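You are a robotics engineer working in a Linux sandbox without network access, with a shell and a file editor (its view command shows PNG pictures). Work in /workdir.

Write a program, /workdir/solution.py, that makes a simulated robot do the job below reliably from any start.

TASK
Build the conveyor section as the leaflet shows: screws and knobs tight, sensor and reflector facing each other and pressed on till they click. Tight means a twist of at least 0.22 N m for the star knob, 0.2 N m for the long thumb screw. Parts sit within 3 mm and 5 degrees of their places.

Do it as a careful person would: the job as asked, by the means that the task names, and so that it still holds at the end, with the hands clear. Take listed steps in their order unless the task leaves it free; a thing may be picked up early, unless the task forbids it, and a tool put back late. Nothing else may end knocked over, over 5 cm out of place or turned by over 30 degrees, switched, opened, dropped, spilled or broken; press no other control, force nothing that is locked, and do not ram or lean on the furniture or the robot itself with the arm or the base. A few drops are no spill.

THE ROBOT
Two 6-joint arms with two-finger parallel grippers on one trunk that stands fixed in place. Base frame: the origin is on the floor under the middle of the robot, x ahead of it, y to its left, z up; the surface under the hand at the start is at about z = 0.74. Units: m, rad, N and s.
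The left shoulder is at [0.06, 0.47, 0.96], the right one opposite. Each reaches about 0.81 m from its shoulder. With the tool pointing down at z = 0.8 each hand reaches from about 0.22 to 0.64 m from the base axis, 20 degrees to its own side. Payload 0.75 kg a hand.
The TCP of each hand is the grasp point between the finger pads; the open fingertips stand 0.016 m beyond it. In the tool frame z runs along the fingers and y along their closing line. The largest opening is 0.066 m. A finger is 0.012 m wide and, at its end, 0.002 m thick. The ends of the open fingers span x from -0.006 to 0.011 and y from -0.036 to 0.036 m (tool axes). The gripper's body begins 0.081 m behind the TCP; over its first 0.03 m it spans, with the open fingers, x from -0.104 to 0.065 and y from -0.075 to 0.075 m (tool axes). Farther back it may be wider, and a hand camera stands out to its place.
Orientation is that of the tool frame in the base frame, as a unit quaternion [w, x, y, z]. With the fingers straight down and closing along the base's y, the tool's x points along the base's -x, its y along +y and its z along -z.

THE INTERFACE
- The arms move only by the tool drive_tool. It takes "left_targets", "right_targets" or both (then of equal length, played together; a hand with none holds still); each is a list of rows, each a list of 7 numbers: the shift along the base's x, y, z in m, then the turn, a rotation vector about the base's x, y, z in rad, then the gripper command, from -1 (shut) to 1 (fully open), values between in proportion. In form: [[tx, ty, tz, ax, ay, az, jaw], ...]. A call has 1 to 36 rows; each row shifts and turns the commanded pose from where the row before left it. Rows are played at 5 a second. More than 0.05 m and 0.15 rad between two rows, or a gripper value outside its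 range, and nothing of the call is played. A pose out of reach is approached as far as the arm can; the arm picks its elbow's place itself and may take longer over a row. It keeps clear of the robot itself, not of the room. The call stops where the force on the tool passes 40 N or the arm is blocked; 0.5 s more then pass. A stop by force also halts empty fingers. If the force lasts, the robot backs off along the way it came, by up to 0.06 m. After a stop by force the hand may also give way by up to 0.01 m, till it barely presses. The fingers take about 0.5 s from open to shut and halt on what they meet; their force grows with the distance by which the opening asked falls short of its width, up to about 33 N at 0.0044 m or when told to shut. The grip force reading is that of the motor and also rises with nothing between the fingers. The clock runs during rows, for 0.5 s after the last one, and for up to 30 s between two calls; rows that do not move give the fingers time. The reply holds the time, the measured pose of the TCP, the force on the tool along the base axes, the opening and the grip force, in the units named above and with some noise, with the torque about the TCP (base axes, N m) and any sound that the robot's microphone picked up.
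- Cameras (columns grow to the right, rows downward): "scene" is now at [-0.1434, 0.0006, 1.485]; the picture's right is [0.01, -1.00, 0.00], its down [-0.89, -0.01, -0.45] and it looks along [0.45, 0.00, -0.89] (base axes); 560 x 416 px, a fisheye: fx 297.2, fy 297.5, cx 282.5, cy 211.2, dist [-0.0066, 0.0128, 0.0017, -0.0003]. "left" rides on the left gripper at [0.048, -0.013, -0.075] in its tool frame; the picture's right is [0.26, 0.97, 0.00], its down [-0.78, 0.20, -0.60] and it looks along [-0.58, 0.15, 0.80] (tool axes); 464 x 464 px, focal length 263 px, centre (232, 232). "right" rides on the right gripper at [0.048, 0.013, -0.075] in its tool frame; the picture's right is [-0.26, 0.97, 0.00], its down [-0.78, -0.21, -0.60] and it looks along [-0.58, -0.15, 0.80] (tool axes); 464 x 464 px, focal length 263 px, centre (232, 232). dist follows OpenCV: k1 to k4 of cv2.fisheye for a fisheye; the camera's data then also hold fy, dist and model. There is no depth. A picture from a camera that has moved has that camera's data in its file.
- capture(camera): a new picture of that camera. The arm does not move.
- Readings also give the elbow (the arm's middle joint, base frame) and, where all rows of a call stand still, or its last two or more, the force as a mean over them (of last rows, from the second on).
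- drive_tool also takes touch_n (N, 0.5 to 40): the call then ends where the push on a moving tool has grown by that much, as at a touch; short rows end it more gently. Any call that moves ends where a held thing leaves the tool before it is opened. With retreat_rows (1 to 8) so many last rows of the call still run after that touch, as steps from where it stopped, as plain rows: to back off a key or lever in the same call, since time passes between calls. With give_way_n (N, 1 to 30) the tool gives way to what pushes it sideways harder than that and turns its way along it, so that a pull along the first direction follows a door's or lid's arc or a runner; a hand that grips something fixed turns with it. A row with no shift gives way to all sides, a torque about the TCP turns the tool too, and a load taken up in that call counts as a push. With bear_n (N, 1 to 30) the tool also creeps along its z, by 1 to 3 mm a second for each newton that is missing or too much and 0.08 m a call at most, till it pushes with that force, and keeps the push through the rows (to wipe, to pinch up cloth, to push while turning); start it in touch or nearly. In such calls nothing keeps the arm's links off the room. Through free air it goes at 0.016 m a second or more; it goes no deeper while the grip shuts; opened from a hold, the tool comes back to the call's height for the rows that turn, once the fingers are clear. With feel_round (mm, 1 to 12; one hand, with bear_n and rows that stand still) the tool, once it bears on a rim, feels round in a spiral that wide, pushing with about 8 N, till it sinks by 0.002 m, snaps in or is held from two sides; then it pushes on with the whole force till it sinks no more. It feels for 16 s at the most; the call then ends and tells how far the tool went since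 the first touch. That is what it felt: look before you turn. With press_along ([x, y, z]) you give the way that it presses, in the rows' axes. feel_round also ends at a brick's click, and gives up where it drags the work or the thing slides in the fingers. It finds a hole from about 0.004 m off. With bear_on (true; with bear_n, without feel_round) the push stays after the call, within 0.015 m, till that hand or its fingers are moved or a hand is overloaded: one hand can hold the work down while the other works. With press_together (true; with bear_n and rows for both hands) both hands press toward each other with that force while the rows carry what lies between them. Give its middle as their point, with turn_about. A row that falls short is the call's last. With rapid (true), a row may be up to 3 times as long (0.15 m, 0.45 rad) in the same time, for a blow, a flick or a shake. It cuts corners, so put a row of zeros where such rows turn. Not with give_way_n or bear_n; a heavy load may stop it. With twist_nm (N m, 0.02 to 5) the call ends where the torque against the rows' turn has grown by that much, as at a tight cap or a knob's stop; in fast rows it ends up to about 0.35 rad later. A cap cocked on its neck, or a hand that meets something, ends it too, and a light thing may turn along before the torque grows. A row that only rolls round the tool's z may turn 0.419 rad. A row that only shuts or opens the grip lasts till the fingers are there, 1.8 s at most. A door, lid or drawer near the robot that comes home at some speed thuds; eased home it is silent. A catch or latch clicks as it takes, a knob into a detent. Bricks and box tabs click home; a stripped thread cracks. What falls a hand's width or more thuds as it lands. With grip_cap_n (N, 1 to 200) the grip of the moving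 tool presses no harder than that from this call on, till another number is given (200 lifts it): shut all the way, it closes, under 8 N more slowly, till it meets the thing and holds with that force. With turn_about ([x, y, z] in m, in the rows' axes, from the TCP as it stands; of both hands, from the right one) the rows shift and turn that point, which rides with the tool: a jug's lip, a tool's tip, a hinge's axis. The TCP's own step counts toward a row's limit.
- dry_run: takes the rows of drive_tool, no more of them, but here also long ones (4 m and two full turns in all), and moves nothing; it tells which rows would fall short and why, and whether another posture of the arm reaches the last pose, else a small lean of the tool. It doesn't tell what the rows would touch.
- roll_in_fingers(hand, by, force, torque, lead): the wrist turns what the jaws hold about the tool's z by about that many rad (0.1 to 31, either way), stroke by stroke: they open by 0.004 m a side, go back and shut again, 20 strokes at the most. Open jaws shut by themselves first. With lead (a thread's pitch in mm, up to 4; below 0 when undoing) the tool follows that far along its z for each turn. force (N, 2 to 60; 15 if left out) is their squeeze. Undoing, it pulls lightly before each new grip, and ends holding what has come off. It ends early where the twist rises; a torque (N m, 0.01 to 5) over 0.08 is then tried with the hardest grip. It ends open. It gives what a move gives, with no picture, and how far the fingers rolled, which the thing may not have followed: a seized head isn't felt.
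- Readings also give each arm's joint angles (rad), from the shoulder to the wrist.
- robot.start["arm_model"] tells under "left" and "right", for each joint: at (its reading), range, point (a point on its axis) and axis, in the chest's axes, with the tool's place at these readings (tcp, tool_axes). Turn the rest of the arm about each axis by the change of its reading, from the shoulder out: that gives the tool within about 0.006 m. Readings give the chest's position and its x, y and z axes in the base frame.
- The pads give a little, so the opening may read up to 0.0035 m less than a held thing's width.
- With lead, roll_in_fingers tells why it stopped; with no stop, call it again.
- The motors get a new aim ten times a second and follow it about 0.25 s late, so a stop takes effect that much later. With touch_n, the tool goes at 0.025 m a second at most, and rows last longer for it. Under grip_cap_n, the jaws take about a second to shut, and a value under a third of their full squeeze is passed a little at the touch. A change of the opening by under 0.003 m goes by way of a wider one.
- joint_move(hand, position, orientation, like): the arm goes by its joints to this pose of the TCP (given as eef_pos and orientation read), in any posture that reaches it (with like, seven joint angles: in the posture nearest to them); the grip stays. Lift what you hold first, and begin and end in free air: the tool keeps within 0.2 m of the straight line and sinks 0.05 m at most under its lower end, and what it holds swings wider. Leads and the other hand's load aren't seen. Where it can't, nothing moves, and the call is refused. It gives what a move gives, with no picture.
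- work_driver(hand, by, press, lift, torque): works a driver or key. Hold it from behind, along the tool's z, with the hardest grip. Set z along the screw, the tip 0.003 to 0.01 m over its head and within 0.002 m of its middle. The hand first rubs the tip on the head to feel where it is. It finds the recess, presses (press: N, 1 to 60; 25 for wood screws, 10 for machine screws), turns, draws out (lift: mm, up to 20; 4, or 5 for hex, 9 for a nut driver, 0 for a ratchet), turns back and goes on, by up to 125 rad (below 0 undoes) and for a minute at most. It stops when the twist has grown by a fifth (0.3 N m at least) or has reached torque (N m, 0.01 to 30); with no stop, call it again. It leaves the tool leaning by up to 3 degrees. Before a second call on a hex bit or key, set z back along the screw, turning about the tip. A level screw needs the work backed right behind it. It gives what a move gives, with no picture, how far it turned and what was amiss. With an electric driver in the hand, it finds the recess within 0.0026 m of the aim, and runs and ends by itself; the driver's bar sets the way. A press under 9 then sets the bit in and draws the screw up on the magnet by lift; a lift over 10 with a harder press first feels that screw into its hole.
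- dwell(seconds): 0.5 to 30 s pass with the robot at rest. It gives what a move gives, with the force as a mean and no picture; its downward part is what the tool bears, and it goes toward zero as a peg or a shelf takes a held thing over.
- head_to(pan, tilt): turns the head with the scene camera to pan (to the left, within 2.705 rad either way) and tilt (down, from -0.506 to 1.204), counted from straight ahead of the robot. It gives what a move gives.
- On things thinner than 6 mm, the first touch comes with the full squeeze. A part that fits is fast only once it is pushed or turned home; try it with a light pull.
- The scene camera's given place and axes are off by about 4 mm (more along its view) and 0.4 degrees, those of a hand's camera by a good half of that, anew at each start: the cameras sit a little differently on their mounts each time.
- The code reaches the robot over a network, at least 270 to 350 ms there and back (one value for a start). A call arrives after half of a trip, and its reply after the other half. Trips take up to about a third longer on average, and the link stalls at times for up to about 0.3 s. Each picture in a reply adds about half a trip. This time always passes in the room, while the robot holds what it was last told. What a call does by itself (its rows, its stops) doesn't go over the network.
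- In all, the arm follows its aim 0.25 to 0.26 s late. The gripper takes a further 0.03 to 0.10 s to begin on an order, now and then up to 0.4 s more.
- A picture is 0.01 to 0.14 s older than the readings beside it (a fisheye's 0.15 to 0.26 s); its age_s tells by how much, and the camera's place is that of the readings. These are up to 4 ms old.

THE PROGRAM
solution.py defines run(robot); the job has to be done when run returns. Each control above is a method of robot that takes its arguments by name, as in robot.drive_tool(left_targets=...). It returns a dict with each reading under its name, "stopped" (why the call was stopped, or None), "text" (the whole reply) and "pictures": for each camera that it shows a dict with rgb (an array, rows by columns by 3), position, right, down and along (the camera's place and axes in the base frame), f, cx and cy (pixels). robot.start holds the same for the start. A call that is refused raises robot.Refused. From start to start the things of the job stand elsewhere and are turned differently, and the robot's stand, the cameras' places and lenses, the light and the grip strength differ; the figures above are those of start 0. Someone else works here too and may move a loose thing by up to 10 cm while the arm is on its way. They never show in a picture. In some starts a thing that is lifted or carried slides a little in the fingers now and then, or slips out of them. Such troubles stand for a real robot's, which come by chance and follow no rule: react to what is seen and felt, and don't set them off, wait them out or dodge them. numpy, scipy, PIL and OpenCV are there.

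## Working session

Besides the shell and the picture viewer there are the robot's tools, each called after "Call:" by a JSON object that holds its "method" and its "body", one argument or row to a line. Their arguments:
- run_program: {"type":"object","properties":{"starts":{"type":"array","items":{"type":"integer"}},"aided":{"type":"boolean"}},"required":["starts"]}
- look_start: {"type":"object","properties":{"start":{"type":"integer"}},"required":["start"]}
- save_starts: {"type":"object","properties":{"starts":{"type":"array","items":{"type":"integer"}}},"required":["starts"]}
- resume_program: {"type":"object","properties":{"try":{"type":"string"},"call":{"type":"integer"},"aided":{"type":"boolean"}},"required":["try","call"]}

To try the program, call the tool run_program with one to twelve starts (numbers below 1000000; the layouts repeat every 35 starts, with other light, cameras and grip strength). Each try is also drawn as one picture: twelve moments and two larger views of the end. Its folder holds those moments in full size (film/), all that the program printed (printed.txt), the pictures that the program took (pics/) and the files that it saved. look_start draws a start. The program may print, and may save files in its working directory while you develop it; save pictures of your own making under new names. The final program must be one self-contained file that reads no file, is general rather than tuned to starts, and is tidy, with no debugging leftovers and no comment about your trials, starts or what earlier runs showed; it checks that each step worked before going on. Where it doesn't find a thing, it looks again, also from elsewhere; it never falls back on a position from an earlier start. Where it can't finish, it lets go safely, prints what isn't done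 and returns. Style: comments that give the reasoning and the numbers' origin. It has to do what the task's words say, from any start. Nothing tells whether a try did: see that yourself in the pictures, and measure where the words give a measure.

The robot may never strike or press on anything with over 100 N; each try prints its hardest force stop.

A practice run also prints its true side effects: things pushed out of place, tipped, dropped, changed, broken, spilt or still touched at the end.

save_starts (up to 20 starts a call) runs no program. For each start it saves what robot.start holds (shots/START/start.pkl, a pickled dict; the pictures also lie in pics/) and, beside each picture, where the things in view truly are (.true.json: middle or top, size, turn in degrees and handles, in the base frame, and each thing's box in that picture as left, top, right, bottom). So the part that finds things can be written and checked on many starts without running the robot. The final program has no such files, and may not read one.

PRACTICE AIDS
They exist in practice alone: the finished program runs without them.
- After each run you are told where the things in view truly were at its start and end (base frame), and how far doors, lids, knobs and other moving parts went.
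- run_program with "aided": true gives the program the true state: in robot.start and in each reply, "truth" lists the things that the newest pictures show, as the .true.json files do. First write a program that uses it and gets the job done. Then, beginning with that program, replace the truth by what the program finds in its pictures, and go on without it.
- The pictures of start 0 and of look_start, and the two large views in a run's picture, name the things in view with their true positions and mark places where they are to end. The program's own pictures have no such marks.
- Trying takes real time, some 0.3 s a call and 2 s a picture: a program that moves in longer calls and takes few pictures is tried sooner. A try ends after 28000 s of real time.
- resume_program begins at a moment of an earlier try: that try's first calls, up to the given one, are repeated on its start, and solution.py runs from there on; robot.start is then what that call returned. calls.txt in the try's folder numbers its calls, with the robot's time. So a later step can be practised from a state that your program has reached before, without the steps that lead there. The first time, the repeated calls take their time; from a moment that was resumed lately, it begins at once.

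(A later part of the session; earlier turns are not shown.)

Call:
{"method": "run_program", "body": {
  "starts": [70,74,78,80,90,99,106,107,108,109,110,111],
  "aided": true
}}

```text
start 70: the program ran to its end; ended at 2298 s after 1209 calls; force stops 0; side effects: none; picture: runs/031_start70/film.png
truly, at the start (base frame, m): conveyor frame middle [0.506, 0.044, 0.785], turned -96.0 degrees; short steel roller middle [0.325, 0.304, 0.762], turned -67.0 degrees; short steel roller middle [0.371, 0.324, 0.762], turned -67.0 degrees; short steel roller middle [0.417, 0.344, 0.762], turned -67.0 degrees; short steel roller middle [0.462, 0.364, 0.762], turned -67.0 degrees; short steel roller middle [0.694, 0.317, 0.754], turned 123.0 degrees; short steel roller middle [0.554, 0.404, 0.762], turned -67.0 degrees; guide rail middle [0.298, 0.031, 0.751], turned 94.0 degrees; guide rail middle [0.368, 0.058, 0.751], turned -90.0 degrees; end stop middle [0.541, -0.259, 0.762], turned -83.0 degrees; star knob middle [0.361, -0.209, 0.752], turned -5.0 degrees; star knob middle [0.422, -0.508, 0.752], turned 144.0 degrees; long thumb screw middle [0.29, -0.29, 0.749], turned 13.0 degrees; long thumb screw middle [0.351, -0.382, 0.749], turned -19.0 degrees; light sensor middle [0.294, -0.438, 0.76], turned -78.0 degrees; reflector middle [0.553, -0.386, 0.76], turned 31.0 degrees
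truly, at the end (base frame, m): conveyor frame middle [0.417, 0.051, 0.785], turned -75.0 degrees; short steel roller middle [0.378, 0.193, 0.786], turned 15.0 degrees; short steel roller middle [0.392, 0.145, 0.786], turned 15.0 degrees; short steel roller middle [0.404, 0.097, 0.786], turned 15.0 degrees; short steel roller middle [0.417, 0.049, 0.786], turned 15.0 degrees; short steel roller middle [0.433, 0.001, 0.786], turned -165.0 degrees; short steel roller middle [0.444, -0.046, 0.786], turned -165.0 degrees; guide rail middle [0.486, 0.093, 0.807], turned 105.0 degrees; guide rail middle [0.337, 0.053, 0.807], turned -75.0 degrees; end stop middle [0.457, -0.094, 0.804], turned -75.0 degrees; star knob middle [0.486, 0.094, 0.83], turned 160.0 degrees; star knob middle [0.337, 0.053, 0.83], turned -132.0 degrees; long thumb screw middle [0.494, -0.09, 0.809], turned -169.0 degrees; long thumb screw middle [0.424, -0.109, 0.809], turned -144.0 degrees; light sensor middle [0.364, -0.043, 0.838], turned -75.0 degrees; reflector middle [0.512, -0.002, 0.838], turned -75.0 degrees
While fitting the end stop: the end stop came to lie 2.5 mm off its holes.
While fitting the near rail: the guide rail is no longer where it was.
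While fitting the far star knob: the star knob has slid off the wrist's axis.
While fitting the reflector: the reflector did not click.
While fitting the reflector: the reflector would not go into its place.
While fitting the reflector: the reflector would not go into its place.
The conveyor section is built.

start 74: the program ran to its end; ended at 2331 s after 1221 calls; force stops 0; side effects: none; picture: runs/031_start74/film.png
truly, at the start (base frame, m): conveyor frame middle [0.502, 0.082, 0.785], turned -90.0 degrees; short steel roller middle [0.365, 0.442, 0.762], turned -104.0 degrees; short steel roller middle [0.413, 0.429, 0.762], turned -104.0 degrees; short steel roller middle [0.462, 0.417, 0.762], turned -104.0 degrees; short steel roller middle [0.51, 0.405, 0.762], turned -104.0 degrees; short steel roller middle [0.559, 0.393, 0.762], turned -104.0 degrees; short steel roller middle [0.607, 0.38, 0.762], turned -104.0 degrees; guide rail middle [0.27, 0.135, 0.751], turned -91.0 degrees; guide rail middle [0.36, 0.11, 0.751], turned -93.0 degrees; end stop middle [0.5, -0.193, 0.762], turned 113.0 degrees; star knob middle [0.365, -0.155, 0.752], turned -20.0 degrees; star knob middle [0.328, -0.483, 0.752], turned -78.0 degrees; long thumb screw middle [0.363, -0.266, 0.75], turned 105.0 degrees; long thumb screw middle [0.531, -0.293, 0.749], turned 25.0 degrees; light sensor middle [0.308, -0.215, 0.76], turned -98.0 degrees; reflector middle [0.363, -0.4, 0.76], turned -178.0 degrees
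truly, at the end (base frame, m): conveyor frame middle [0.426, 0.125, 0.785], turned -98.0 degrees; short steel roller middle [0.41, 0.024, 0.786], turned 172.0 degrees; short steel roller middle [0.425, 0.124, 0.786], turned 172.0 degrees; short steel roller middle [0.447, 0.272, 0.786], turned 172.0 degrees; short steel roller middle [0.439, 0.223, 0.786], turned 172.0 degrees; short steel roller middle [0.431, 0.173, 0.786], turned 172.0 degrees; short steel roller middle [0.417, 0.074, 0.786], turned 172.0 degrees; guide rail middle [0.505, 0.137, 0.807], turned -98.0 degrees; guide rail middle [0.352, 0.159, 0.807], turned -98.0 degrees; end stop middle [0.405, -0.024, 0.804], turned -99.0 degrees; star knob middle [0.505, 0.137, 0.83], turned 40.0 degrees; star knob middle [0.353, 0.158, 0.83], turned -13.0 degrees; long thumb screw middle [0.439, -0.036, 0.809], turned 112.0 degrees; long thumb screw middle [0.368, -0.026, 0.809], turned 98.0 degrees; light sensor middle [0.308, -0.215, 0.76], turned -98.0 degrees; reflector middle [0.491, 0.037, 0.839], turned -95.0 degrees
While bringing the frame near: the roller is no longer where it was.
While fitting the reflector: the reflector would not go into its place.
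While fitting the reflector: the reflector did not click.
While looking for the reflector: it was not found.
While looking for the reflector: it was not found.
While looking for the reflector: it was not found.
While looking for the reflector: it was not found.
Not done: reflector, light sensor.

start 78: the program ran to its end; ended at 779 s after 395 calls; force stops 0; side effects: none; picture: runs/031_start78/film.png
truly, at the start (base frame, m): conveyor frame middle [0.537, 0.126, 0.785], turned -90.0 degrees; short steel roller middle [0.363, 0.479, 0.762], turned -102.0 degrees; short steel roller middle [0.412, 0.469, 0.762], turned -102.0 degrees; short steel roller middle [0.461, 0.459, 0.762], turned -102.0 degrees; short steel roller middle [0.51, 0.449, 0.762], turned -102.0 degrees; short steel roller middle [0.559, 0.439, 0.762], turned -102.0 degrees; short steel roller middle [0.75, 0.4, 0.754], turned 76.0 degrees; guide rail middle [0.34, 0.171, 0.751], turned -95.0 degrees; guide rail middle [0.414, 0.14, 0.751], turned -91.0 degrees; end stop middle [0.704, -0.244, 0.762], turned 5.0 degrees; star knob middle [0.384, -0.308, 0.752], turned 137.0 degrees; star knob middle [0.374, -0.206, 0.752], turned 3.0 degrees; long thumb screw middle [0.38, -0.089, 0.749], turned -62.0 degrees; long thumb screw middle [0.443, -0.198, 0.749], turned -36.0 degrees; light sensor middle [0.533, -0.104, 0.76], turned 57.0 degrees; reflector middle [0.384, -0.036, 0.76], turned -21.0 degrees
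truly, at the end (base frame, m): conveyor frame middle [0.41, 0.094, 0.785], turned -89.0 degrees; short steel roller middle [0.41, 0.043, 0.786], turned -179.0 degrees; short steel roller middle [0.407, 0.143, 0.786], turned -179.0 degrees; short steel roller middle [0.411, -0.009, 0.786], turned -179.0 degrees; short steel roller middle [0.407, 0.192, 0.786], turned -179.0 degrees; short steel roller middle [0.409, 0.092, 0.786], turned -179.0 degrees; short steel roller middle [0.812, 0.39, 0.754], turned 18.0 degrees; guide rail middle [0.468, 0.575, 0.751], turned -10.0 degrees; guide rail middle [0.525, 0.614, 0.751], turned -10.0 degrees; end stop middle [0.704, -0.244, 0.762], turned 5.0 degrees; star knob middle [0.384, -0.308, 0.752], turned 137.0 degrees; star knob middle [0.374, -0.206, 0.752], turned 3.0 degrees; long thumb screw middle [0.414, -0.122, 0.749], turned 92.0 degrees; long thumb screw middle [0.443, -0.198, 0.749], turned -36.0 degrees; light sensor middle [0.533, -0.104, 0.76], turned 57.0 degrees; reflector middle [0.351, 0.333, 0.76], turned 0.0 degrees
While fitting the roller 6: the roller is no longer where it was.
While fitting the roller 6: neither hand can bring the roller to its place.
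While fitting the roller 1: neither hand can bring the roller to its place.
While fitting the roller 1: neither hand can bring the roller to its place.
While fitting the roller 1: neither hand can bring the roller to its place.
While fitting the roller 1: neither hand can bring the roller to its place.
Not done: roller 1, end stop, far thumb screw, near thumb screw, far rail, near rail, far star knob, near star knob, reflector, light sensor.

start 80: the program ran to its end; ended at 1673 s after 857 calls; force stops 0; side effects: none; picture: runs/031_start80/film.png
truly, at the start (base frame, m): conveyor frame middle [0.551, -0.052, 0.785], turned -88.0 degrees; short steel roller middle [0.348, 0.303, 0.762], turned -94.0 degrees; short steel roller middle [0.398, 0.299, 0.762], turned -94.0 degrees; short steel roller middle [0.447, 0.295, 0.762], turned -94.0 degrees; short steel roller middle [0.497, 0.292, 0.762], turned -94.0 degrees; short steel roller middle [0.547, 0.288, 0.762], turned -94.0 degrees; short steel roller middle [0.597, 0.285, 0.762], turned -94.0 degrees; guide rail middle [0.319, 0.002, 0.751], turned 92.0 degrees; guide rail middle [0.39, -0.034, 0.751], turned -90.0 degrees; end stop middle [0.535, -0.324, 0.762], turned -78.0 degrees; star knob middle [0.415, -0.271, 0.752], turned -143.0 degrees; star knob middle [0.728, -0.292, 0.752], turned -63.0 degrees; long thumb screw middle [0.299, -0.353, 0.747], turned 111.0 degrees; long thumb screw middle [0.684, -0.493, 0.75], turned -149.0 degrees; light sensor middle [0.332, -0.273, 0.76], turned -80.0 degrees; reflector middle [0.381, -0.363, 0.76], turned -135.0 degrees
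truly, at the end (base frame, m): conveyor frame middle [0.425, -0.12, 0.785], turned -93.0 degrees; short steel roller middle [0.42, -0.222, 0.786], turned -3.0 degrees; short steel roller middle [0.429, -0.072, 0.786], turned 178.0 degrees; short steel roller middle [0.425, -0.122, 0.786], turned -3.0 degrees; short steel roller middle [0.43, -0.022, 0.786], turned -3.0 degrees; short steel roller middle [0.422, -0.172, 0.786], turned -3.0 degrees; short steel roller middle [0.434, 0.028, 0.786], turned -3.0 degrees; guide rail middle [0.441, -0.474, 0.751], turned -40.0 degrees; guide rail middle [0.451, -0.582, 0.751], turned 150.0 degrees; end stop middle [0.425, -0.264, 0.804], turned -87.0 degrees; star knob middle [0.541, -0.485, 0.752], turned -168.0 degrees; star knob middle [0.728, -0.292, 0.752], turned -63.0 degrees; long thumb screw middle [0.3, -0.348, 0.747], turned 107.0 degrees; long thumb screw middle [0.593, -0.372, 0.75], turned -128.0 degrees; light sensor middle [0.377, -0.484, 0.76], turned 0.0 degrees; reflector middle [0.381, -0.363, 0.76], turned -135.0 degrees
While bringing the frame near: the roller is no longer where it was.
While fitting the far thumb screw: the thumb screw is no longer where it was.
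While fitting the far thumb screw: the thumb screw would not go into its place.
While fitting the far thumb screw: the thumb screw would not go into its place.
While fitting the far thumb screw: the thumb screw would not go into its place.
Not done: far thumb screw, near thumb screw, far rail, near rail, far star knob, near star knob, reflector, light sensor.

start 90: the program ran to its end; ended at 1751 s after 892 calls; force stops 0; side effects: none; picture: runs/031_start90/film.png
truly, at the start (base frame, m): conveyor frame middle [0.584, -0.032, 0.785], turned -88.0 degrees; short steel roller middle [0.413, 0.262, 0.762], turned -69.0 degrees; short steel roller middle [0.46, 0.281, 0.762], turned -69.0 degrees; short steel roller middle [0.506, 0.299, 0.762], turned -69.0 degrees; short steel roller middle [0.553, 0.317, 0.762], turned -69.0 degrees; short steel roller middle [0.599, 0.335, 0.762], turned -69.0 degrees; short steel roller middle [0.646, 0.353, 0.762], turned -69.0 degrees; guide rail middle [0.374, 0.016, 0.751], turned -90.0 degrees; guide rail middle [0.453, -0.018, 0.751], turned -92.0 degrees; end stop middle [0.481, -0.27, 0.762], turned 111.0 degrees; star knob middle [0.359, -0.314, 0.752], turned 45.0 degrees; star knob middle [0.623, -0.269, 0.752], turned -79.0 degrees; long thumb screw middle [0.624, -0.457, 0.75], turned -64.0 degrees; long thumb screw middle [0.337, -0.473, 0.749], turned -170.0 degrees; light sensor middle [0.487, -0.486, 0.76], turned -35.0 degrees; reflector middle [0.434, -0.496, 0.76], turned 172.0 degrees
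truly, at the end (base frame, m): conveyor frame middle [0.414, -0.142, 0.785], turned -91.0 degrees; short steel roller middle [0.414, -0.143, 0.786], turned -1.0 degrees; short steel roller middle [0.415, -0.044, 0.786], turned -1.0 degrees; short steel roller middle [0.413, -0.093, 0.786], turned -1.0 degrees; short steel roller middle [0.413, -0.194, 0.786], turned -1.0 degrees; short steel roller middle [0.412, -0.244, 0.786], turned -1.0 degrees; short steel roller middle [0.419, 0.007, 0.786], turned -1.0 degrees; guide rail middle [0.491, -0.12, 0.807], turned 89.0 degrees; guide rail middle [0.338, -0.116, 0.807], turned -91.0 degrees; end stop middle [0.411, -0.294, 0.804], turned -91.0 degrees; star knob middle [0.337, -0.117, 0.83], turned -76.0 degrees; star knob middle [0.491, -0.12, 0.83], turned 62.0 degrees; long thumb screw middle [0.374, -0.298, 0.809], turned 170.0 degrees; long thumb screw middle [0.446, -0.299, 0.809], turned 156.0 degrees; light sensor middle [0.335, -0.217, 0.838], turned -91.0 degrees; reflector middle [0.489, -0.22, 0.838], turned -91.0 degrees
The conveyor section is built.

start 99: the program ran to its end; ended at 1806 s after 981 calls; force stops 0; side effects: none; picture: runs/031_start99/film.png
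truly, at the start (base frame, m): conveyor frame middle [0.556, -0.074, 0.785], turned -97.0 degrees; short steel roller middle [0.391, 0.336, 0.762], turned -103.0 degrees; short steel roller middle [0.44, 0.325, 0.762], turned -103.0 degrees; short steel roller middle [0.488, 0.314, 0.762], turned -103.0 degrees; short steel roller middle [0.537, 0.304, 0.762], turned -103.0 degrees; short steel roller middle [0.586, 0.293, 0.762], turned -103.0 degrees; short steel roller middle [0.635, 0.282, 0.762], turned -103.0 degrees; guide rail middle [0.342, -0.009, 0.751], turned -93.0 degrees; guide rail middle [0.397, 0.005, 0.751], turned -87.0 degrees; end stop middle [0.343, -0.397, 0.762], turned 28.0 degrees; star knob middle [0.347, -0.274, 0.752], turned 95.0 degrees; star knob middle [0.481, -0.448, 0.752], turned 170.0 degrees; long thumb screw middle [0.461, -0.369, 0.75], turned 138.0 degrees; long thumb screw middle [0.586, -0.404, 0.749], turned 91.0 degrees; light sensor middle [0.378, -0.198, 0.76], turned 136.0 degrees; reflector middle [0.591, -0.313, 0.76], turned -108.0 degrees
truly, at the end (base frame, m): conveyor frame middle [0.404, 0.05, 0.785], turned -86.0 degrees; short steel roller middle [0.396, 0.147, 0.786], turned 4.0 degrees; short steel roller middle [0.393, 0.197, 0.786], turned 4.0 degrees; short steel roller middle [0.412, -0.052, 0.786], turned 4.0 degrees; short steel roller middle [0.4, 0.097, 0.786], turned 4.0 degrees; short steel roller middle [0.405, 0.047, 0.786], turned 4.0 degrees; short steel roller middle [0.408, -0.002, 0.786], turned 4.0 degrees; guide rail middle [0.479, 0.079, 0.807], turned -86.0 degrees; guide rail middle [0.326, 0.067, 0.807], turned -86.0 degrees; end stop middle [0.416, -0.1, 0.804], turned -85.0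 degrees; star knob middle [0.479, 0.078, 0.83], turned -92.0 degrees; star knob middle [0.326, 0.067, 0.83], turned -7.0 degrees; long thumb screw middle [0.452, -0.104, 0.809], turned -82.0 degrees; long thumb screw middle [0.38, -0.109, 0.809], turned 178.0 degrees; light sensor middle [0.333, -0.033, 0.838], turned -85.0 degrees; reflector middle [0.487, -0.021, 0.838], turned -86.0 degrees
While bringing the frame near: the guide rail is no longer where it was.
While fitting the end stop: the end stop came to lie 3.3 mm off its holes.
While fitting the end stop: the end stop came to lie 2.6 mm off its holes.
While fitting the near star knob: the star knob has slid off the wrist's axis.
The conveyor section is built.

start 106: the program ran to its end; ended at 696 s after 338 calls; force stops 0; side effects: none; picture: runs/031_start106/film.png
truly, at the start (base frame, m): conveyor frame middle [0.5, -0.008, 0.785], turned -90.0 degrees; short steel roller middle [0.417, 0.394, 0.762], turned -104.0 degrees; short steel roller middle [0.466, 0.382, 0.762], turned -104.0 degrees; short steel roller middle [0.514, 0.37, 0.762], turned -104.0 degrees; short steel roller middle [0.563, 0.358, 0.762], turned -104.0 degrees; short steel roller middle [0.441, 0.246, 0.754], turned 2.0 degrees; short steel roller middle [0.66, 0.334, 0.762], turned -104.0 degrees; guide rail middle [0.303, 0.044, 0.751], turned -87.0 degrees; guide rail middle [0.376, 0.047, 0.751], turned 91.0 degrees; end stop middle [0.336, -0.284, 0.762], turned 77.0 degrees; star knob middle [0.443, -0.241, 0.752], turned 115.0 degrees; star knob middle [0.499, -0.485, 0.752], turned -4.0 degrees; long thumb screw middle [0.597, -0.336, 0.75], turned 26.0 degrees; long thumb screw middle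 [0.51, -0.251, 0.749], turned 167.0 degrees; light sensor middle [0.595, -0.461, 0.76], turned 125.0 degrees; reflector middle [0.323, -0.41, 0.76], turned -9.0 degrees
truly, at the end (base frame, m):

start 107: the program ran to its end; ended at 703 s after 358 calls; force stops 0; side effects: none; picture: runs/031_start107/film.png
truly, at the start (base frame, m): conveyor frame middle [0.519, 0.178, 0.785], turned -91.0 degrees; short steel roller middle [0.318, 0.487, 0.762], turned -94.0 degrees; short steel roller middle [0.368, 0.483, 0.762], turned -94.0 degrees; short steel roller middle [0.418, 0.479, 0.762], turned -94.0 degrees; short steel roller middle [0.468, 0.476, 0.762], turned -94.0 degrees; short steel roller middle [0.518, 0.472, 0.762], turned -94.0 degrees; short steel roller middle [0.568, 0.468, 0.762], turned -94.0 degrees; guide rail middle [0.325, 0.172, 0.751], turned -93.0 degrees; guide rail middle [0.38, 0.198, 0.751], turned 93.0 degrees; end stop middle [0.412, -0.355, 0.762], turned 89.0 degrees; star knob middle [0.373, -0.068, 0.752], turned -172.0 degrees; star knob middle [0.523, -0.34, 0.752], turned -164.0 degrees; long thumb screw middle [0.637, -0.214, 0.749], turned 149.0 degrees; long thumb screw middle [0.567, -0.107, 0.749], turned 52.0 degrees; light sensor middle [0.313, -0.071, 0.76], turned 115.0 degrees; reflector middle [0.287, -0.22, 0.76], turned 93.0 degrees
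truly, at the end (base frame, m): conveyor frame middle [0.519, 0.178, 0.785], turned -91.0 degrees; short steel roller middle [0.514, 0.419, 0.764], turned -45.0 degrees; short steel roller middle [0.414, 0.454, 0.761], turned -94.0 degrees; short steel roller middle [0.517, 0.176, 0.786], turned 178.0 degrees; short steel roller middle [0.522, 0.226, 0.786], turned 179.0 degrees; short steel roller middle [0.522, 0.326, 0.786], turned 179.0 degrees; short steel roller middle [0.521, 0.276, 0.786], turned 179.0 degrees; guide rail middle [0.484, 0.116, 0.809], turned -120.0 degrees; guide rail middle [0.382, 0.199, 0.751], turned 93.0 degrees; end stop middle [0.401, -0.068, 0.76], turned 96.0 degrees; star knob middle [0.38, -0.003, 0.752], turned 158.0 degrees; star knob middle [0.558, -0.276, 0.752], turned -28.0 degrees; long thumb screw middle [0.541, -0.072, 0.75], turned 142.0 degrees; long thumb screw middle [0.567, -0.107, 0.749], turned 52.0 degrees; light sensor middle [0.331, -0.039, 0.76], turned 94.0 degrees; reflector middle [0.471, -0.069, 0.758], turned 107.0 degrees

start 108: the program ran to its end; ended at 729 s after 346 calls; force stops 1, the hardest at 46 N; side effects: guide rail1 on the floor; picture: runs/031_start108/film.png
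truly, at the start (base frame, m): conveyor frame middle [0.504, 0.14, 0.785], turned -91.0 degrees; short steel roller middle [0.37, 0.48, 0.762], turned -104.0 degrees; short steel roller middle [0.418, 0.468, 0.762], turned -104.0 degrees; short steel roller middle [0.467, 0.455, 0.762], turned -104.0 degrees; short steel roller middle [0.515, 0.443, 0.762], turned -104.0 degrees; short steel roller middle [0.563, 0.431, 0.762], turned -104.0 degrees; short steel roller middle [0.612, 0.418, 0.762], turned -104.0 degrees; guide rail middle [0.291, 0.254, 0.751], turned -91.0 degrees; guide rail middle [0.341, 0.065, 0.751], turned -87.0 degrees; end stop middle [0.562, -0.238, 0.762], turned 6.0 degrees; star knob middle [0.372, -0.177, 0.752], turned -97.0 degrees; star knob middle [0.499, -0.336, 0.752], turned -4.0 degrees; long thumb screw middle [0.308, -0.246, 0.75], turned -104.0 degrees; long thumb screw middle [0.442, -0.156, 0.749], turned -142.0 degrees; light sensor middle [0.281, -0.028, 0.76], turned -180.0 degrees; reflector middle [0.322, -0.349, 0.76], turned -122.0 degrees
truly, at the end (base frame, m): conveyor frame middle [0.504, 0.14, 0.785], turned -91.0 degrees; short steel roller middle [0.472, 0.377, 0.772], turned -105.0 degrees; short steel roller middle [0.515, 0.166, 0.795], turned -177.0 degrees; short steel roller middle [0.5, 0.416, 0.787], turned -90.0 degrees; short steel roller middle [0.518, 0.445, 0.762], turned -104.0 degrees; short steel roller middle [0.513, 0.347, 0.754], turned -156.0 degrees; short steel roller middle [0.498, 0.236, 0.776], turned -61.0 degrees; guide rail middle [-0.165, 0.228, 0.011], turned 4.0 degrees; guide rail middle [0.341, 0.065, 0.751], turned -87.0 degrees; end stop middle [0.496, -0.119, 0.762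], turned 16.0 degrees; star knob middle [0.436, -0.137, 0.757], turned -110.0 degrees; star knob middle [0.444, -0.084, 0.752], turned -5.0 degrees; long thumb screw middle [0.376, -0.106, 0.75], turned -68.0 degrees; long thumb screw middle [0.468, -0.139, 0.749], turned -162.0 degrees; light sensor middle [0.369, 0.09, 0.75], turned 167.0 degrees; reflector middle [0.46, -0.171, 0.755], turned 47.0 degrees

start 109: the program ran to its end; ended at 671 s after 328 calls; force stops 0; side effects: none; picture: runs/031_start109/film.png
truly, at the start (base frame, m): conveyor frame middle [0.502, 0.082, 0.785], turned -90.0 degrees; short steel roller middle [0.365, 0.442, 0.762], turned -104.0 degrees; short steel roller middle [0.413, 0.429, 0.762], turned -104.0 degrees; short steel roller middle [0.462, 0.417, 0.762], turned -104.0 degrees; short steel roller middle [0.51, 0.405, 0.762], turned -104.0 degrees; short steel roller middle [0.559, 0.393, 0.762], turned -104.0 degrees; short steel roller middle [0.607, 0.38, 0.762], turned -104.0 degrees; guide rail middle [0.27, 0.135, 0.751], turned -91.0 degrees; guide rail middle [0.36, 0.11, 0.751], turned -93.0 degrees; end stop middle [0.5, -0.193, 0.762], turned 113.0 degrees; star knob middle [0.365, -0.155, 0.752], turned -20.0 degrees; star knob middle [0.328, -0.483, 0.752], turned -78.0 degrees; long thumb screw middle [0.363, -0.266, 0.75], turned 105.0 degrees; long thumb screw middle [0.531, -0.293, 0.749], turned 25.0 degrees; light sensor middle [0.308, -0.215, 0.76], turned -98.0 degrees; reflector middle [0.363, -0.4, 0.76], turned -178.0 degrees
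truly, at the end (base frame, m): conveyor frame middle [0.502, 0.082, 0.785], turned -90.0 degrees; short steel roller middle [0.473, 0.196, 0.807], turned -169.0 degrees; short steel roller middle [0.519, 0.147, 0.783], turned -163.0 degrees; short steel roller middle [0.488, 0.297, 0.774], turned -140.0 degrees; short steel roller middle [0.503, 0.179, 0.786], turned -179.0 degrees; short steel roller middle [0.501, 0.23, 0.786], turned -179.0 degrees; short steel roller middle [0.475, 0.046, 0.768], turned -65.0 degrees; guide rail middle [0.27, 0.135, 0.751], turned -91.0 degrees; guide rail middle [0.468, 0.092, 0.818], turned -71.0 degrees; end stop middle [0.504, -0.205, 0.76], turned 111.0 degrees; star knob middle [0.453, -0.072, 0.794], turned -31.0 degrees; star knob middle [0.493, -0.269, 0.752], turned -50.0 degrees; long thumb screw middle [0.363, -0.266, 0.75], turned 105.0 degrees; long thumb screw middle [0.439, -0.135, 0.75], turned 49.0 degrees; light sensor middle [0.419, -0.072, 0.802], turned -74.0 degrees; reflector middle [0.468, -0.222, 0.772], turned -148.0 degrees

start 110: the program ran to its end; ended at 832 s after 407 calls; force stops 0; side effects: none; picture: runs/031_start110/film.png
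truly, at the start (base frame, m): conveyor frame middle [0.518, -0.087, 0.785], turned -98.0 degrees; short steel roller middle [0.43, 0.209, 0.762], turned -67.0 degrees; short steel roller middle [0.476, 0.229, 0.762], turned -67.0 degrees; short steel roller middle [0.522, 0.249, 0.762], turned -67.0 degrees; short steel roller middle [0.568, 0.268, 0.762], turned -67.0 degrees; short steel roller middle [0.614, 0.288, 0.762], turned -67.0 degrees; short steel roller middle [0.66, 0.307, 0.762], turned -67.0 degrees; guide rail middle [0.299, -0.095, 0.751], turned -85.0 degrees; guide rail middle [0.354, -0.016, 0.751], turned -88.0 degrees; end stop middle [0.595, -0.467, 0.762], turned 53.0 degrees; star knob middle [0.341, -0.521, 0.752], turned 130.0 degrees; star knob middle [0.462, -0.571, 0.752], turned -63.0 degrees; long thumb screw middle [0.343, -0.296, 0.749], turned 46.0 degrees; long thumb screw middle [0.557, -0.315, 0.75], turned 71.0 degrees; light sensor middle [0.304, -0.403, 0.76], turned 49.0 degrees; reflector middle [0.356, -0.193, 0.76], turned -69.0 degrees
truly, at the end (base frame, m): conveyor frame middle [0.518, -0.086, 0.785], turned -98.0 degrees; short steel roller middle [0.516, -0.088, 0.786], turned -8.0 degrees; short steel roller middle [0.538, 0.06, 0.786], turned -7.0 degrees; short steel roller middle [0.525, -0.039, 0.786], turned -8.0 degrees; short steel roller middle [0.512, 0.201, 0.773], turned -79.0 degrees; short steel roller middle [0.52, 0.148, 0.761], turned -123.0 degrees; short steel roller middle [1.038, 0.095, 0.754], turned -106.0 degrees; guide rail middle [0.383, -0.113, 0.759], turned -93.0 degrees; guide rail middle [0.384, -0.048, 0.778], turned -106.0 degrees; end stop middle [0.578, -0.296, 0.762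], turned 82.0 degrees; star knob middle [0.414, -0.035, 0.754], turned -44.0 degrees; star knob middle [0.468, -0.151, 0.754], turned -118.0 degrees; long thumb screw middle [0.377, -0.258, 0.749], turned 36.0 degrees; long thumb screw middle [0.501, -0.095, 0.75], turned -126.0 degrees; light sensor middle [0.396, -0.333, 0.76], turned 63.0 degrees; reflector middle [0.407, -0.172, 0.76], turned -95.0 degrees

start 111: the program ran to its end; ended at 715 s after 346 calls; force stops 0; side effects: none; picture: runs/031_start111/film.png
truly, at the start (base frame, m): conveyor frame middle [0.537, 0.129, 0.785], turned -85.0 degrees; short steel roller middle [0.303, 0.458, 0.762], turned -95.0 degrees; short steel roller middle [0.353, 0.454, 0.762], turned -95.0 degrees; short steel roller middle [0.403, 0.45, 0.762], turned -95.0 degrees; short steel roller middle [0.453, 0.446, 0.762], turned -95.0 degrees; short steel roller middle [0.503, 0.442, 0.762], turned -95.0 degrees; short steel roller middle [0.727, 0.402, 0.754], turned 48.0 degrees; guide rail middle [0.301, 0.165, 0.751], turned 84.0 degrees; guide rail middle [0.377, 0.163, 0.751], turned 88.0 degrees; end stop middle [0.459, -0.134, 0.762], turned -84.0 degrees; star knob middle [0.3, -0.099, 0.752], turned 92.0 degrees; star knob middle [0.597, -0.157, 0.752], turned 31.0 degrees; long thumb screw middle [0.317, -0.346, 0.749], turned -145.0 degrees; long thumb screw middle [0.324, -0.036, 0.75], turned -84.0 degrees; light sensor middle [0.487, -0.374, 0.76], turned 86.0 degrees; reflector middle [0.441, -0.198, 0.76], turned 92.0 degrees
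truly, at the end (base frame, m): conveyor frame middle [0.537, 0.129, 0.785], turned -85.0 degrees; short steel roller middle [0.515, 0.239, 0.769], turned -127.0 degrees; short steel roller middle [0.542, 0.23, 0.767], turned -127.0 degrees; short steel roller middle [0.521, 0.351, 0.767], turned -126.0 degrees; short steel roller middle [0.451, 0.401, 0.762], turned -95.0 degrees; short steel roller middle [0.535, 0.181, 0.772], turned -142.0 degrees; short steel roller middle [0.751, 0.473, 0.754], turned 65.0 degrees; guide rail middle [0.41, 0.123, 0.751], turned 88.0 degrees; guide rail middle [0.385, 0.161, 0.751], turned 89.0 degrees; end stop middle [0.441, -0.026, 0.762], turned 5.0 degrees; star knob middle [0.343, -0.111, 0.754], turned -13.0 degrees; star knob middle [0.532, -0.079, 0.752], turned 33.0 degrees; long thumb screw middle [0.402, -0.212, 0.75], turned 32.0 degrees; long thumb screw middle [0.561, 0.027, 0.75], turned 148.0 degrees; light sensor middle [0.487, -0.141, 0.75], turned 51.0 degrees; reflector middle [0.451, -0.176, 0.752], turned 100.0 degrees
```

```bash
cd /workdir; for s in 74 70; do echo == $s; grep -A400 "checkpoint.*fitting the reflector" runs/031_start$s/log.txt | grep -v "slid?\|merit\|guess\|sweep\|stock\| frame left\| frame right" | head -$([ $s = 74 ] && echo 100 || echo 75) | cut -c1-120; done
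```

```text
== 74
== checkpoint 763 fitting the reflector t=1482
1489.5 p171 reflector right score 0.63 n 148 [ 0.8 -1.   0.3  0.1 -0.   0.8]
plan reflector right 5.90 -48 36
1496.0 p172 reflector right score 0.54 n 154 [ 1.5  0.4  0.6 -0.1  0.1 -0.7]
  grip 22.9 of 24.0 [ 0.9  1.2 -0.3  0.2  0.2  0. ]
1502.6 p173 held reflector right score 0.57 n 110 [ 0.1  0.2 -0.2  0.   0.1  0.1]
1508.4 p174 held reflector right score 0.72 n 112 [-3.7  1.1  1.3  1.1  8.6 -0. ]
  align [  5.7  -0.  -17.   -0.3  -9.    0. ] lean 57
1511.5 p176 held reflector right score 0.65 n 112 [-0.  -0.  -0.  -0.   0.1 -0. ]
  align [  0.5  -0.8 -16.4   0.   -0.2  -0.1] lean 57
   peck 0 [0. 0.] [ 0.   1.7 14.2 -0.1 -0.8  0.2]
   peck 1 [ 0.   -0.25] [ 3.6 -2.9 14.4  0.  -0.8 -0. ]
   peck 2 [ 0.   -0.25] [-0.6  1.  13.9 -0.2 -0.9  0.2]
   peck 3 [ 0.25 -0.25] [ 0.4 -0.5 14.3 -0.1 -0.7 -0.1]
   peck 4 [-0.75 -0.5 ] [-2.1  0.6 13.6  0.  -0.8  0.2]
   peck 5 [-0.75 -0.5 ] [ 1.2 -1.4 14.5  0.3 -0.7  0. ]
   peck 6 [-0.75 -0.5 ] [-1.9  0.4 13.7 -0.3 -0.7  0.4]
   peck 7 [-0.75 -0.75] [ 1.4 -1.8 14.2 -0.  -1.1  0.2]
   peck 8 [-0.75 -0.75] [-2.4  0.4 13.7 -0.2 -0.5  0.3]
   peck 9 [-0.75 -0.75] [ 0.1 -2.6 14.  -0.1 -0.7 -0.1]
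1539.7 p178 held reflector right score 0.63 n 112 [-0.1  0.  -0.   0.   0.1 -0. ]
  align [  0.4   0.1 -19.1   0.   -0.2  -0.1] lean 57
1542.5 p180 held reflector right score 0.61 n 112 [-0.1  0.  -0.   0.   0.1 -0. ]
  align [  0.6   0.4 -14.4   0.1  -0.3  -0.1] lean 57
   peck 0 [0. 0.] [ 1.1  0.7 14.3  0.3 -1.1  0.1]
   peck 1 [-0.25 -0.25] [-0.1  0.7 14.2  0.7 -0.6  0.4]
   peck 2 [ 0.   -0.75] [ 0.2 -0.2 14.   0.2 -1.   0.5]
   peck 3 [-1.  -0.5] [-1.  -0.8 14.   0.4 -1.   0.3]
   peck 4 [ 0.75 -1.25] [ 0.4 -1.5 14.2  0.4 -0.7  0.3]
   peck 5 [-1.25  0.5 ] [-1.4  0.2 13.9  0.1 -0.6  0.5]
   peck 6 [ 1.5 -0.5] [ 5.  -3.7 14.4  0.2 -0.6 -0.1]
   peck 7 [ 1.5 -0.5] [ 3.9 -3.2 14.5  0.  -0.7 -0.2]
   peck 8 [ 1.5 -0.5] [-0.6  1.5 14.   0.2 -0.7  0.3]
   peck 9 [ 1.5 -0.5] [-0.3  1.2 14.   0.2 -0.8  0.4]
1570.6 p182 held reflector right score 0.62 n 112 [-0.1  0.  -0.  -0.   0.1 -0. ]
  align [ -0.5   2.  -18.    0.3  -0.3   0. ] lean 57
1573.4 p184 held reflector right score 0.63 n 112 [-0.   0.  -0.   0.   0.1 -0.1]
  align [  0.7   0.9 -16.3   0.3   0.1   0.2] lean 57
   peck 0 [0. 0.] [ 0.   0.8 14.3  0.2 -0.9  0.1]
   peck 1 [ 0.  -0.5] [ 2.9 -2.2 14.5  0.3 -0.6 -0.1]
   peck 2 [ 0.  -0.5] [-1.   0.5 14.   0.1 -0.8  0.2]
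   peck 3 [ 0.25 -0.75] [ 3.  -1.9 14.5  0.3 -0.8 -0.2]
   peck 4 [ 0.25 -0.75] [-3.7  1.5  8.8  0.  -0.3  0.5]
  down [ 0.7  0.4  4.1  0.5 -0.4 -0.4] [ -7.4 -10.9   3.9]
TROUBLE fitting the reflector the reflector would not go into its place
   tug 11.5 [ 1.1  4.2 -3.4]
1603.3 p186 held reflector right score 0.63 n 113 [-0.1  0.2 -0.2  0.2 -0.  -0.1]
  set down [ 1.3  3.7  0.4  9.2 -0.1 -0. ]
== checkpoint 841 fitting the reflector t=1613
1618.2 p187 reflector right score 0.65 n 147 [-1.4 -1.2  0.3  0.1 -0.   0. ]
plan reflector right 5.90 -48 36
1624.6 p188 reflector right score 0.52 n 154 [ 1.5  1.1 -0.1 -0.1  0.2 -0.1]
  grip 22.9 of 24.0 [ 0.4  0.5 -0.1  0.  -0.   0.1]
1633.9 p189 held reflector right score 0.56 n 111 [ 0.3  0.3 -0.8 -0.1 -0.2 -0.1]
1639.7 p190 held reflector right score 0.71 n 112 [-3.4  1.3  0.5  1.4  8.9 -0.3]
1644.0 p192 held reflector right score 0.59 n 119 [ 1.5  1.4 -8.  -2.5  1.4  0.3]
1649.1 p194 held reflector right score 0.50 n 120 [-1.3  0.3 -2.1  0.1  0.4  0. ]
  align [  2.7  -0.  -14.5  -0.2  -0.8   0.2] lean 60
1651.8 p196 held reflector right score 0.50 n 120 [-1.3  0.3 -2.1  0.2  0.4  0. ]
  align [ -0.8   0.2 -17.4  -0.4   0.1   0.2] lean 60
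   peck 0 [0. 0.] [ 0.1 -0.4  9.6 -0.1 -0.5 -0.2]
   peck 1 [-0.25  0.75] [-2.1  1.4  5.9 -0.2 -0.2 -0.1]
  down [ 0.3 -0.2  1.8 -0.3 -0.4 -0.2] [-4.6 -6.7  6. ]
TROUBLE fitting the reflector the reflector did not click
   tug 1.0 [ 9.  17.4 -7.9]
== checkpoint 880 looking for the reflector t=1683
TROUBLE looking for the reflector it was not found
== checkpoint 965 looking for the reflector t=1848
TROUBLE looking for the reflector it was not found
== checkpoint 1050 looking for the reflector t=2003
TROUBLE looking for the reflector it was not found
== checkpoint 1135 looking for the reflector t=2160
TROUBLE looking for the reflector it was not found
== 70
== checkpoint 922 fitting the reflector t=1763
1771.8 p210 reflector right score 0.75 n 144 [-0.5 -0.7 -0.  -0.1  0.1 -1.3]
plan reflector right 1.83 24 36
1777.0 p211 reflector right score 0.78 n 139 [ 1.   0.3  0.4  0.1 -0.1 -0.5]
  grip 22.7 of 24.0 [1.2 0.3 2.2 0.1 0.  0. ]
1785.7 p212 held reflector right score 0.88 n 80 [ 0.4 -0.7 -0.4  0.1  0.2 -0.2]
1799.6 p213 held reflector right score 0.84 n 77 [-1.1 -0.3 -0.6  0.   0.1 -0.1]
  align [  4.   -2.3 -17.4  -0.3  -0.3   0.1] lean 24
1802.5 p215 held reflector right score 0.85 n 74 [-8.6 -2.4 -1.1 -3.1 11.2 -0.2]
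  align [ 10.    2.1 -16.5   3.3 -11.3   0.1] lean 36
   peck 0 [0. 0.] [ 1.5  0.4 13.8  0.5 -0.5 -0.2]
   peck 1 [-0.25  0.  ] [-1.4  2.5 13.8  0.5 -0.8 -0. ]
   peck 2 [-0.25  0.  ] [-0.   1.3 14.   0.5 -0.6  0.1]
   peck 3 [-0.25 -0.25] [-0.6 -1.  13.9  0.2 -0.5 -0.3]
   peck 4 [0. 0.] [ 1.3 -0.9 13.9  0.4 -0.8 -0. ]
   peck 5 [0. 0.] [ 1.   0.  13.9  0.4 -0.8 -0. ]
   peck 6 [-0.75  0.25] [-2.  -1.1 13.8  0.1 -0.5 -0.1]
   peck 7 [-0.75  0.25] [-1.1 -0.2 14.   0.3 -0.6 -0.2]
   peck 8 [-0.25  0.25] [ 1.2  0.2 13.8  0.5 -1.  -0.2]
   peck 9 [-0.25  0.25] [-1.7 -1.1 13.9  0.4 -0.5 -0.1]
1832.2 p217 held reflector right score 0.82 n 75 [ 0.1 -0.   0.1 -0.1  0.   0.1]
  align [ -2.4   3.8 -17.6   0.4  -0.2  -0. ] lean 36
1835.1 p219 held reflector right score 0.81 n 75 [ 0.1 -0.   0.1 -0.1 -0.   0.2]
  align [ -0.4   0.6 -14.2   0.4  -0.1   0. ] lean 36
   peck 0 [0. 0.] [ 2.3  1.8 13.4  0.6 -0.7 -0. ]
   peck 1 [0. 0.] [ 2.2  1.4 10.6  0.8 -0.7 -0.1]
   peck 2 [0. 0.] [-0.8  0.8 13.9  0.7 -0.6  0.1]
   peck 3 [ 0.25 -0.25] [ 0.5 -1.3 14.1  0.4 -0.6 -0.1]
   peck 4 [0.5  0.25] [ 0.6  2.   9.9  0.6 -0.8  0.2]
   peck 5 [0.25 0.  ] [-0.6 -0.9 13.9  0.5 -0.6  0.1]
   peck 6 [0.5  0.25] [ 2.  -0.2  9.2  0.6 -0.5 -0. ]
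  down [ 1.1  2.7  2.4  0.7 -0.5 -0.1] [-5.8 -7.3  5.4]
TROUBLE fitting the reflector the reflector did not click
   tug 4.3 [ 0.8  1.1 -3.6]
1879.3 p221 held reflector right score 0.66 n 75 [ 0.1  0.2 -0.   0.1 -0.   0.2]
  set down [ 2.1 -2.9 -0.3 -9.5 -5.8 -0.3]
== checkpoint 988 fitting the reflector t=1889
1893.3 p222 reflector right score 0.77 n 146 [-4.   6.8 -0.  -0.   0.   0.1]
plan reflector right 1.90 24 36
1898.5 p223 reflector right score 0.76 n 139 [ 1.1  0.8  0.2  0.2 -0.  -0.5]
  grip 22.8 of 24.0 [ 1.3  0.2 -0.6  0.1 -0.1  0.2]
1909.3 p224 held reflector right score 0.89 n 69 [ 0.4 -0.7 -0.4  0.   0.1 -0.1]
1923.2 p225 held reflector right score 0.88 n 73 [-8.9 -2.4 -1.1 -3.4 11.6  0.1]
  align [  9.1   2.2 -17.    3.2 -11.9  -0.2] lean 36
1927.0 p227 held reflector right score 0.80 n 73 [ 0.  -0.1  0.1 -0.1 -0.   0.2]
  align [  0.8   0.7 -14.3   0.5  -0.2  -0.1] lean 36
   peck 0 [0. 0.] [-0.4  1.  13.9  0.4 -0.4  0.2]
   peck 1 [ 0.  -0.5] [ 1.3  1.5 13.4  0.7 -0.8  0.3]
   peck 2 [ 0.  -0.5] [ 0.6 -0.2 13.7  0.4 -0.6  0.1]
   peck 3 [-0.75 -0.5 ] [-0.5 -2.1 13.8  0.5 -0.8 -0.1]
   peck 4 [-0.75 -0.5 ] [-1.1 -1.4 13.7  0.1 -0.6 -0.1]
   peck 5 [-1.  0.] [-0.7  1.  13.8  0.7 -0.5  0. ]
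   peck 6 [-0.75 -0.25] [-1.5  0.4 13.9  0.4 -0.6  0.2]
   peck 7 [-0.25 -0.5 ] [-1.1  0.9 13.7  0.7 -0.5  0.1]
   peck 8 [ 0.75 -1.25] [-0.2 -0.5 13.6  0.6 -0.5  0. ]
   peck 9 [1.5 0. ] [ 1.7 -0.5 13.7  0.6 -0.5  0. ]
1954.6 p229 held reflector right score 0.79 n 73 [-0.1 -0.1  0.  -0.1  0.1  0.1]
  align [  1.2   0.5 -16.2   0.2  -0.3  -0.1] lean 36
1957.5 p231 held reflector right score 0.80 n 73 [ 0.1 -0.1  0.1 -0.1  0.   0.1]
  align [ -0.9  -0.5 -17.1  -0.4   0.3   0.2] lean 36
   peck 0 [0. 0.] [ 1.4  2.3 12.5  0.7 -0.9  0.6]
   peck 1 [0. 0.] [ 1.   1.3 13.8  0.7 -1.   0.7]
   peck 2 [ 0.   -0.25] [-1.3  0.5 13.8  0.4 -0.6  0.3]
   peck 3 [ 0.25 -0.25] [ 3.4 -2.5 13.7  0.6 -0.8  0.2]
   peck 4 [ 0.25 -0.25] [-4.8  2.2 13.4  0.3 -0.4  0.5]
   peck 5 [ 0.25 -0.25] [-2.   0.7 13.8  0.4 -0.2  0.1]
   peck 6 [ 0.25 -0.25] [ 0.1 -0.4 13.8  0.4 -0.5  0.3]
   peck 7 [0.   0.75] [ 1.3  0.4 13.8  0.6 -0.5  0.1]
   peck 8 [-0.25  1.  ] [ 0.2 -0.5 13.8  0.2 -0.5  0.1]
   peck 9 [-0.25  1.  ] [ 1.3  0.6 13.8  0.6 -0.6  0. ]
1986.3 p233 held reflector right score 0.81 n 73 [ 0.1 -0.2  0.1 -0.2 -0.1  0.3]
  align [  0.    0.2 -18.4   0.4  -0.   -0.6] lean 36
1989.3 p235 held reflector right score 0.81 n 73 [ 0.2 -0.1  0.1 -0.1 -0.   0.1]
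  align [ -0.6   1.  -16.5  -0.    0.    0.3] lean 36
   peck 0 [0. 0.] [ 2.   1.7 12.9  0.6 -0.7  0.1]
```

```bash
cd /workdir; ls; wc -l src/*; ls dev; cat mk.sh
```

```text
dev
mk.sh
old
pics
runs
shots
solution.py
src
start0
   141 src/p1_math.py
   305 src/p2_vision.py
   210 src/p3_parts.py
   177 src/p4_overview.py
   349 src/p5_robot.py
   297 src/p6_bench.py
   282 src/p7_hands.py
   465 src/p8_job.py
  2226 total
all.sh
b1.py
b2.py
b3.py
b4.py
base.py
c1.pkl
c1.py
c2.py
c3.py
c4.py
c5.py
c6.pkl
c6.py
collect.py
crop.py
d1.py
d2.py
dbg.py
e1.py
e2.py
e3.py
e4.py
e5.py
e6.py
ed.py
f1.py
f2.pkl
f2.py
f3.pkl
f3.py
f4.py
f5.py
f6.py
f7.py
f8.py
fixa.pkl
fixb.pkl
g1.py
g2.py
g3.py
inject.py
kin.py
kin0.py
m.png
modes.py
mon.sh
mont.py
norollers.py
o1.py
o2.py
o3.py
off.py
p1.py
plot.py
rep.py
s1.py
s10.py
s11.py
s2.py
s3.py
s4.py
s5.py
s6.py
s7.py
s8.py
s9.py
summ.py
summ2.py
t1.py
t2.py
t3.py
t4.py
t5.py
t6.py
t7.py
t9.py
vis0.py
x1.py
x2.py
x3.py
x4.py
x5.py
xl.py
y1.py
#!/bin/bash
# mk.sh out extra...
out=$1; shift
cat /workdir/src/p*.py /workdir/dev/dbg.py "$@" > $out
```

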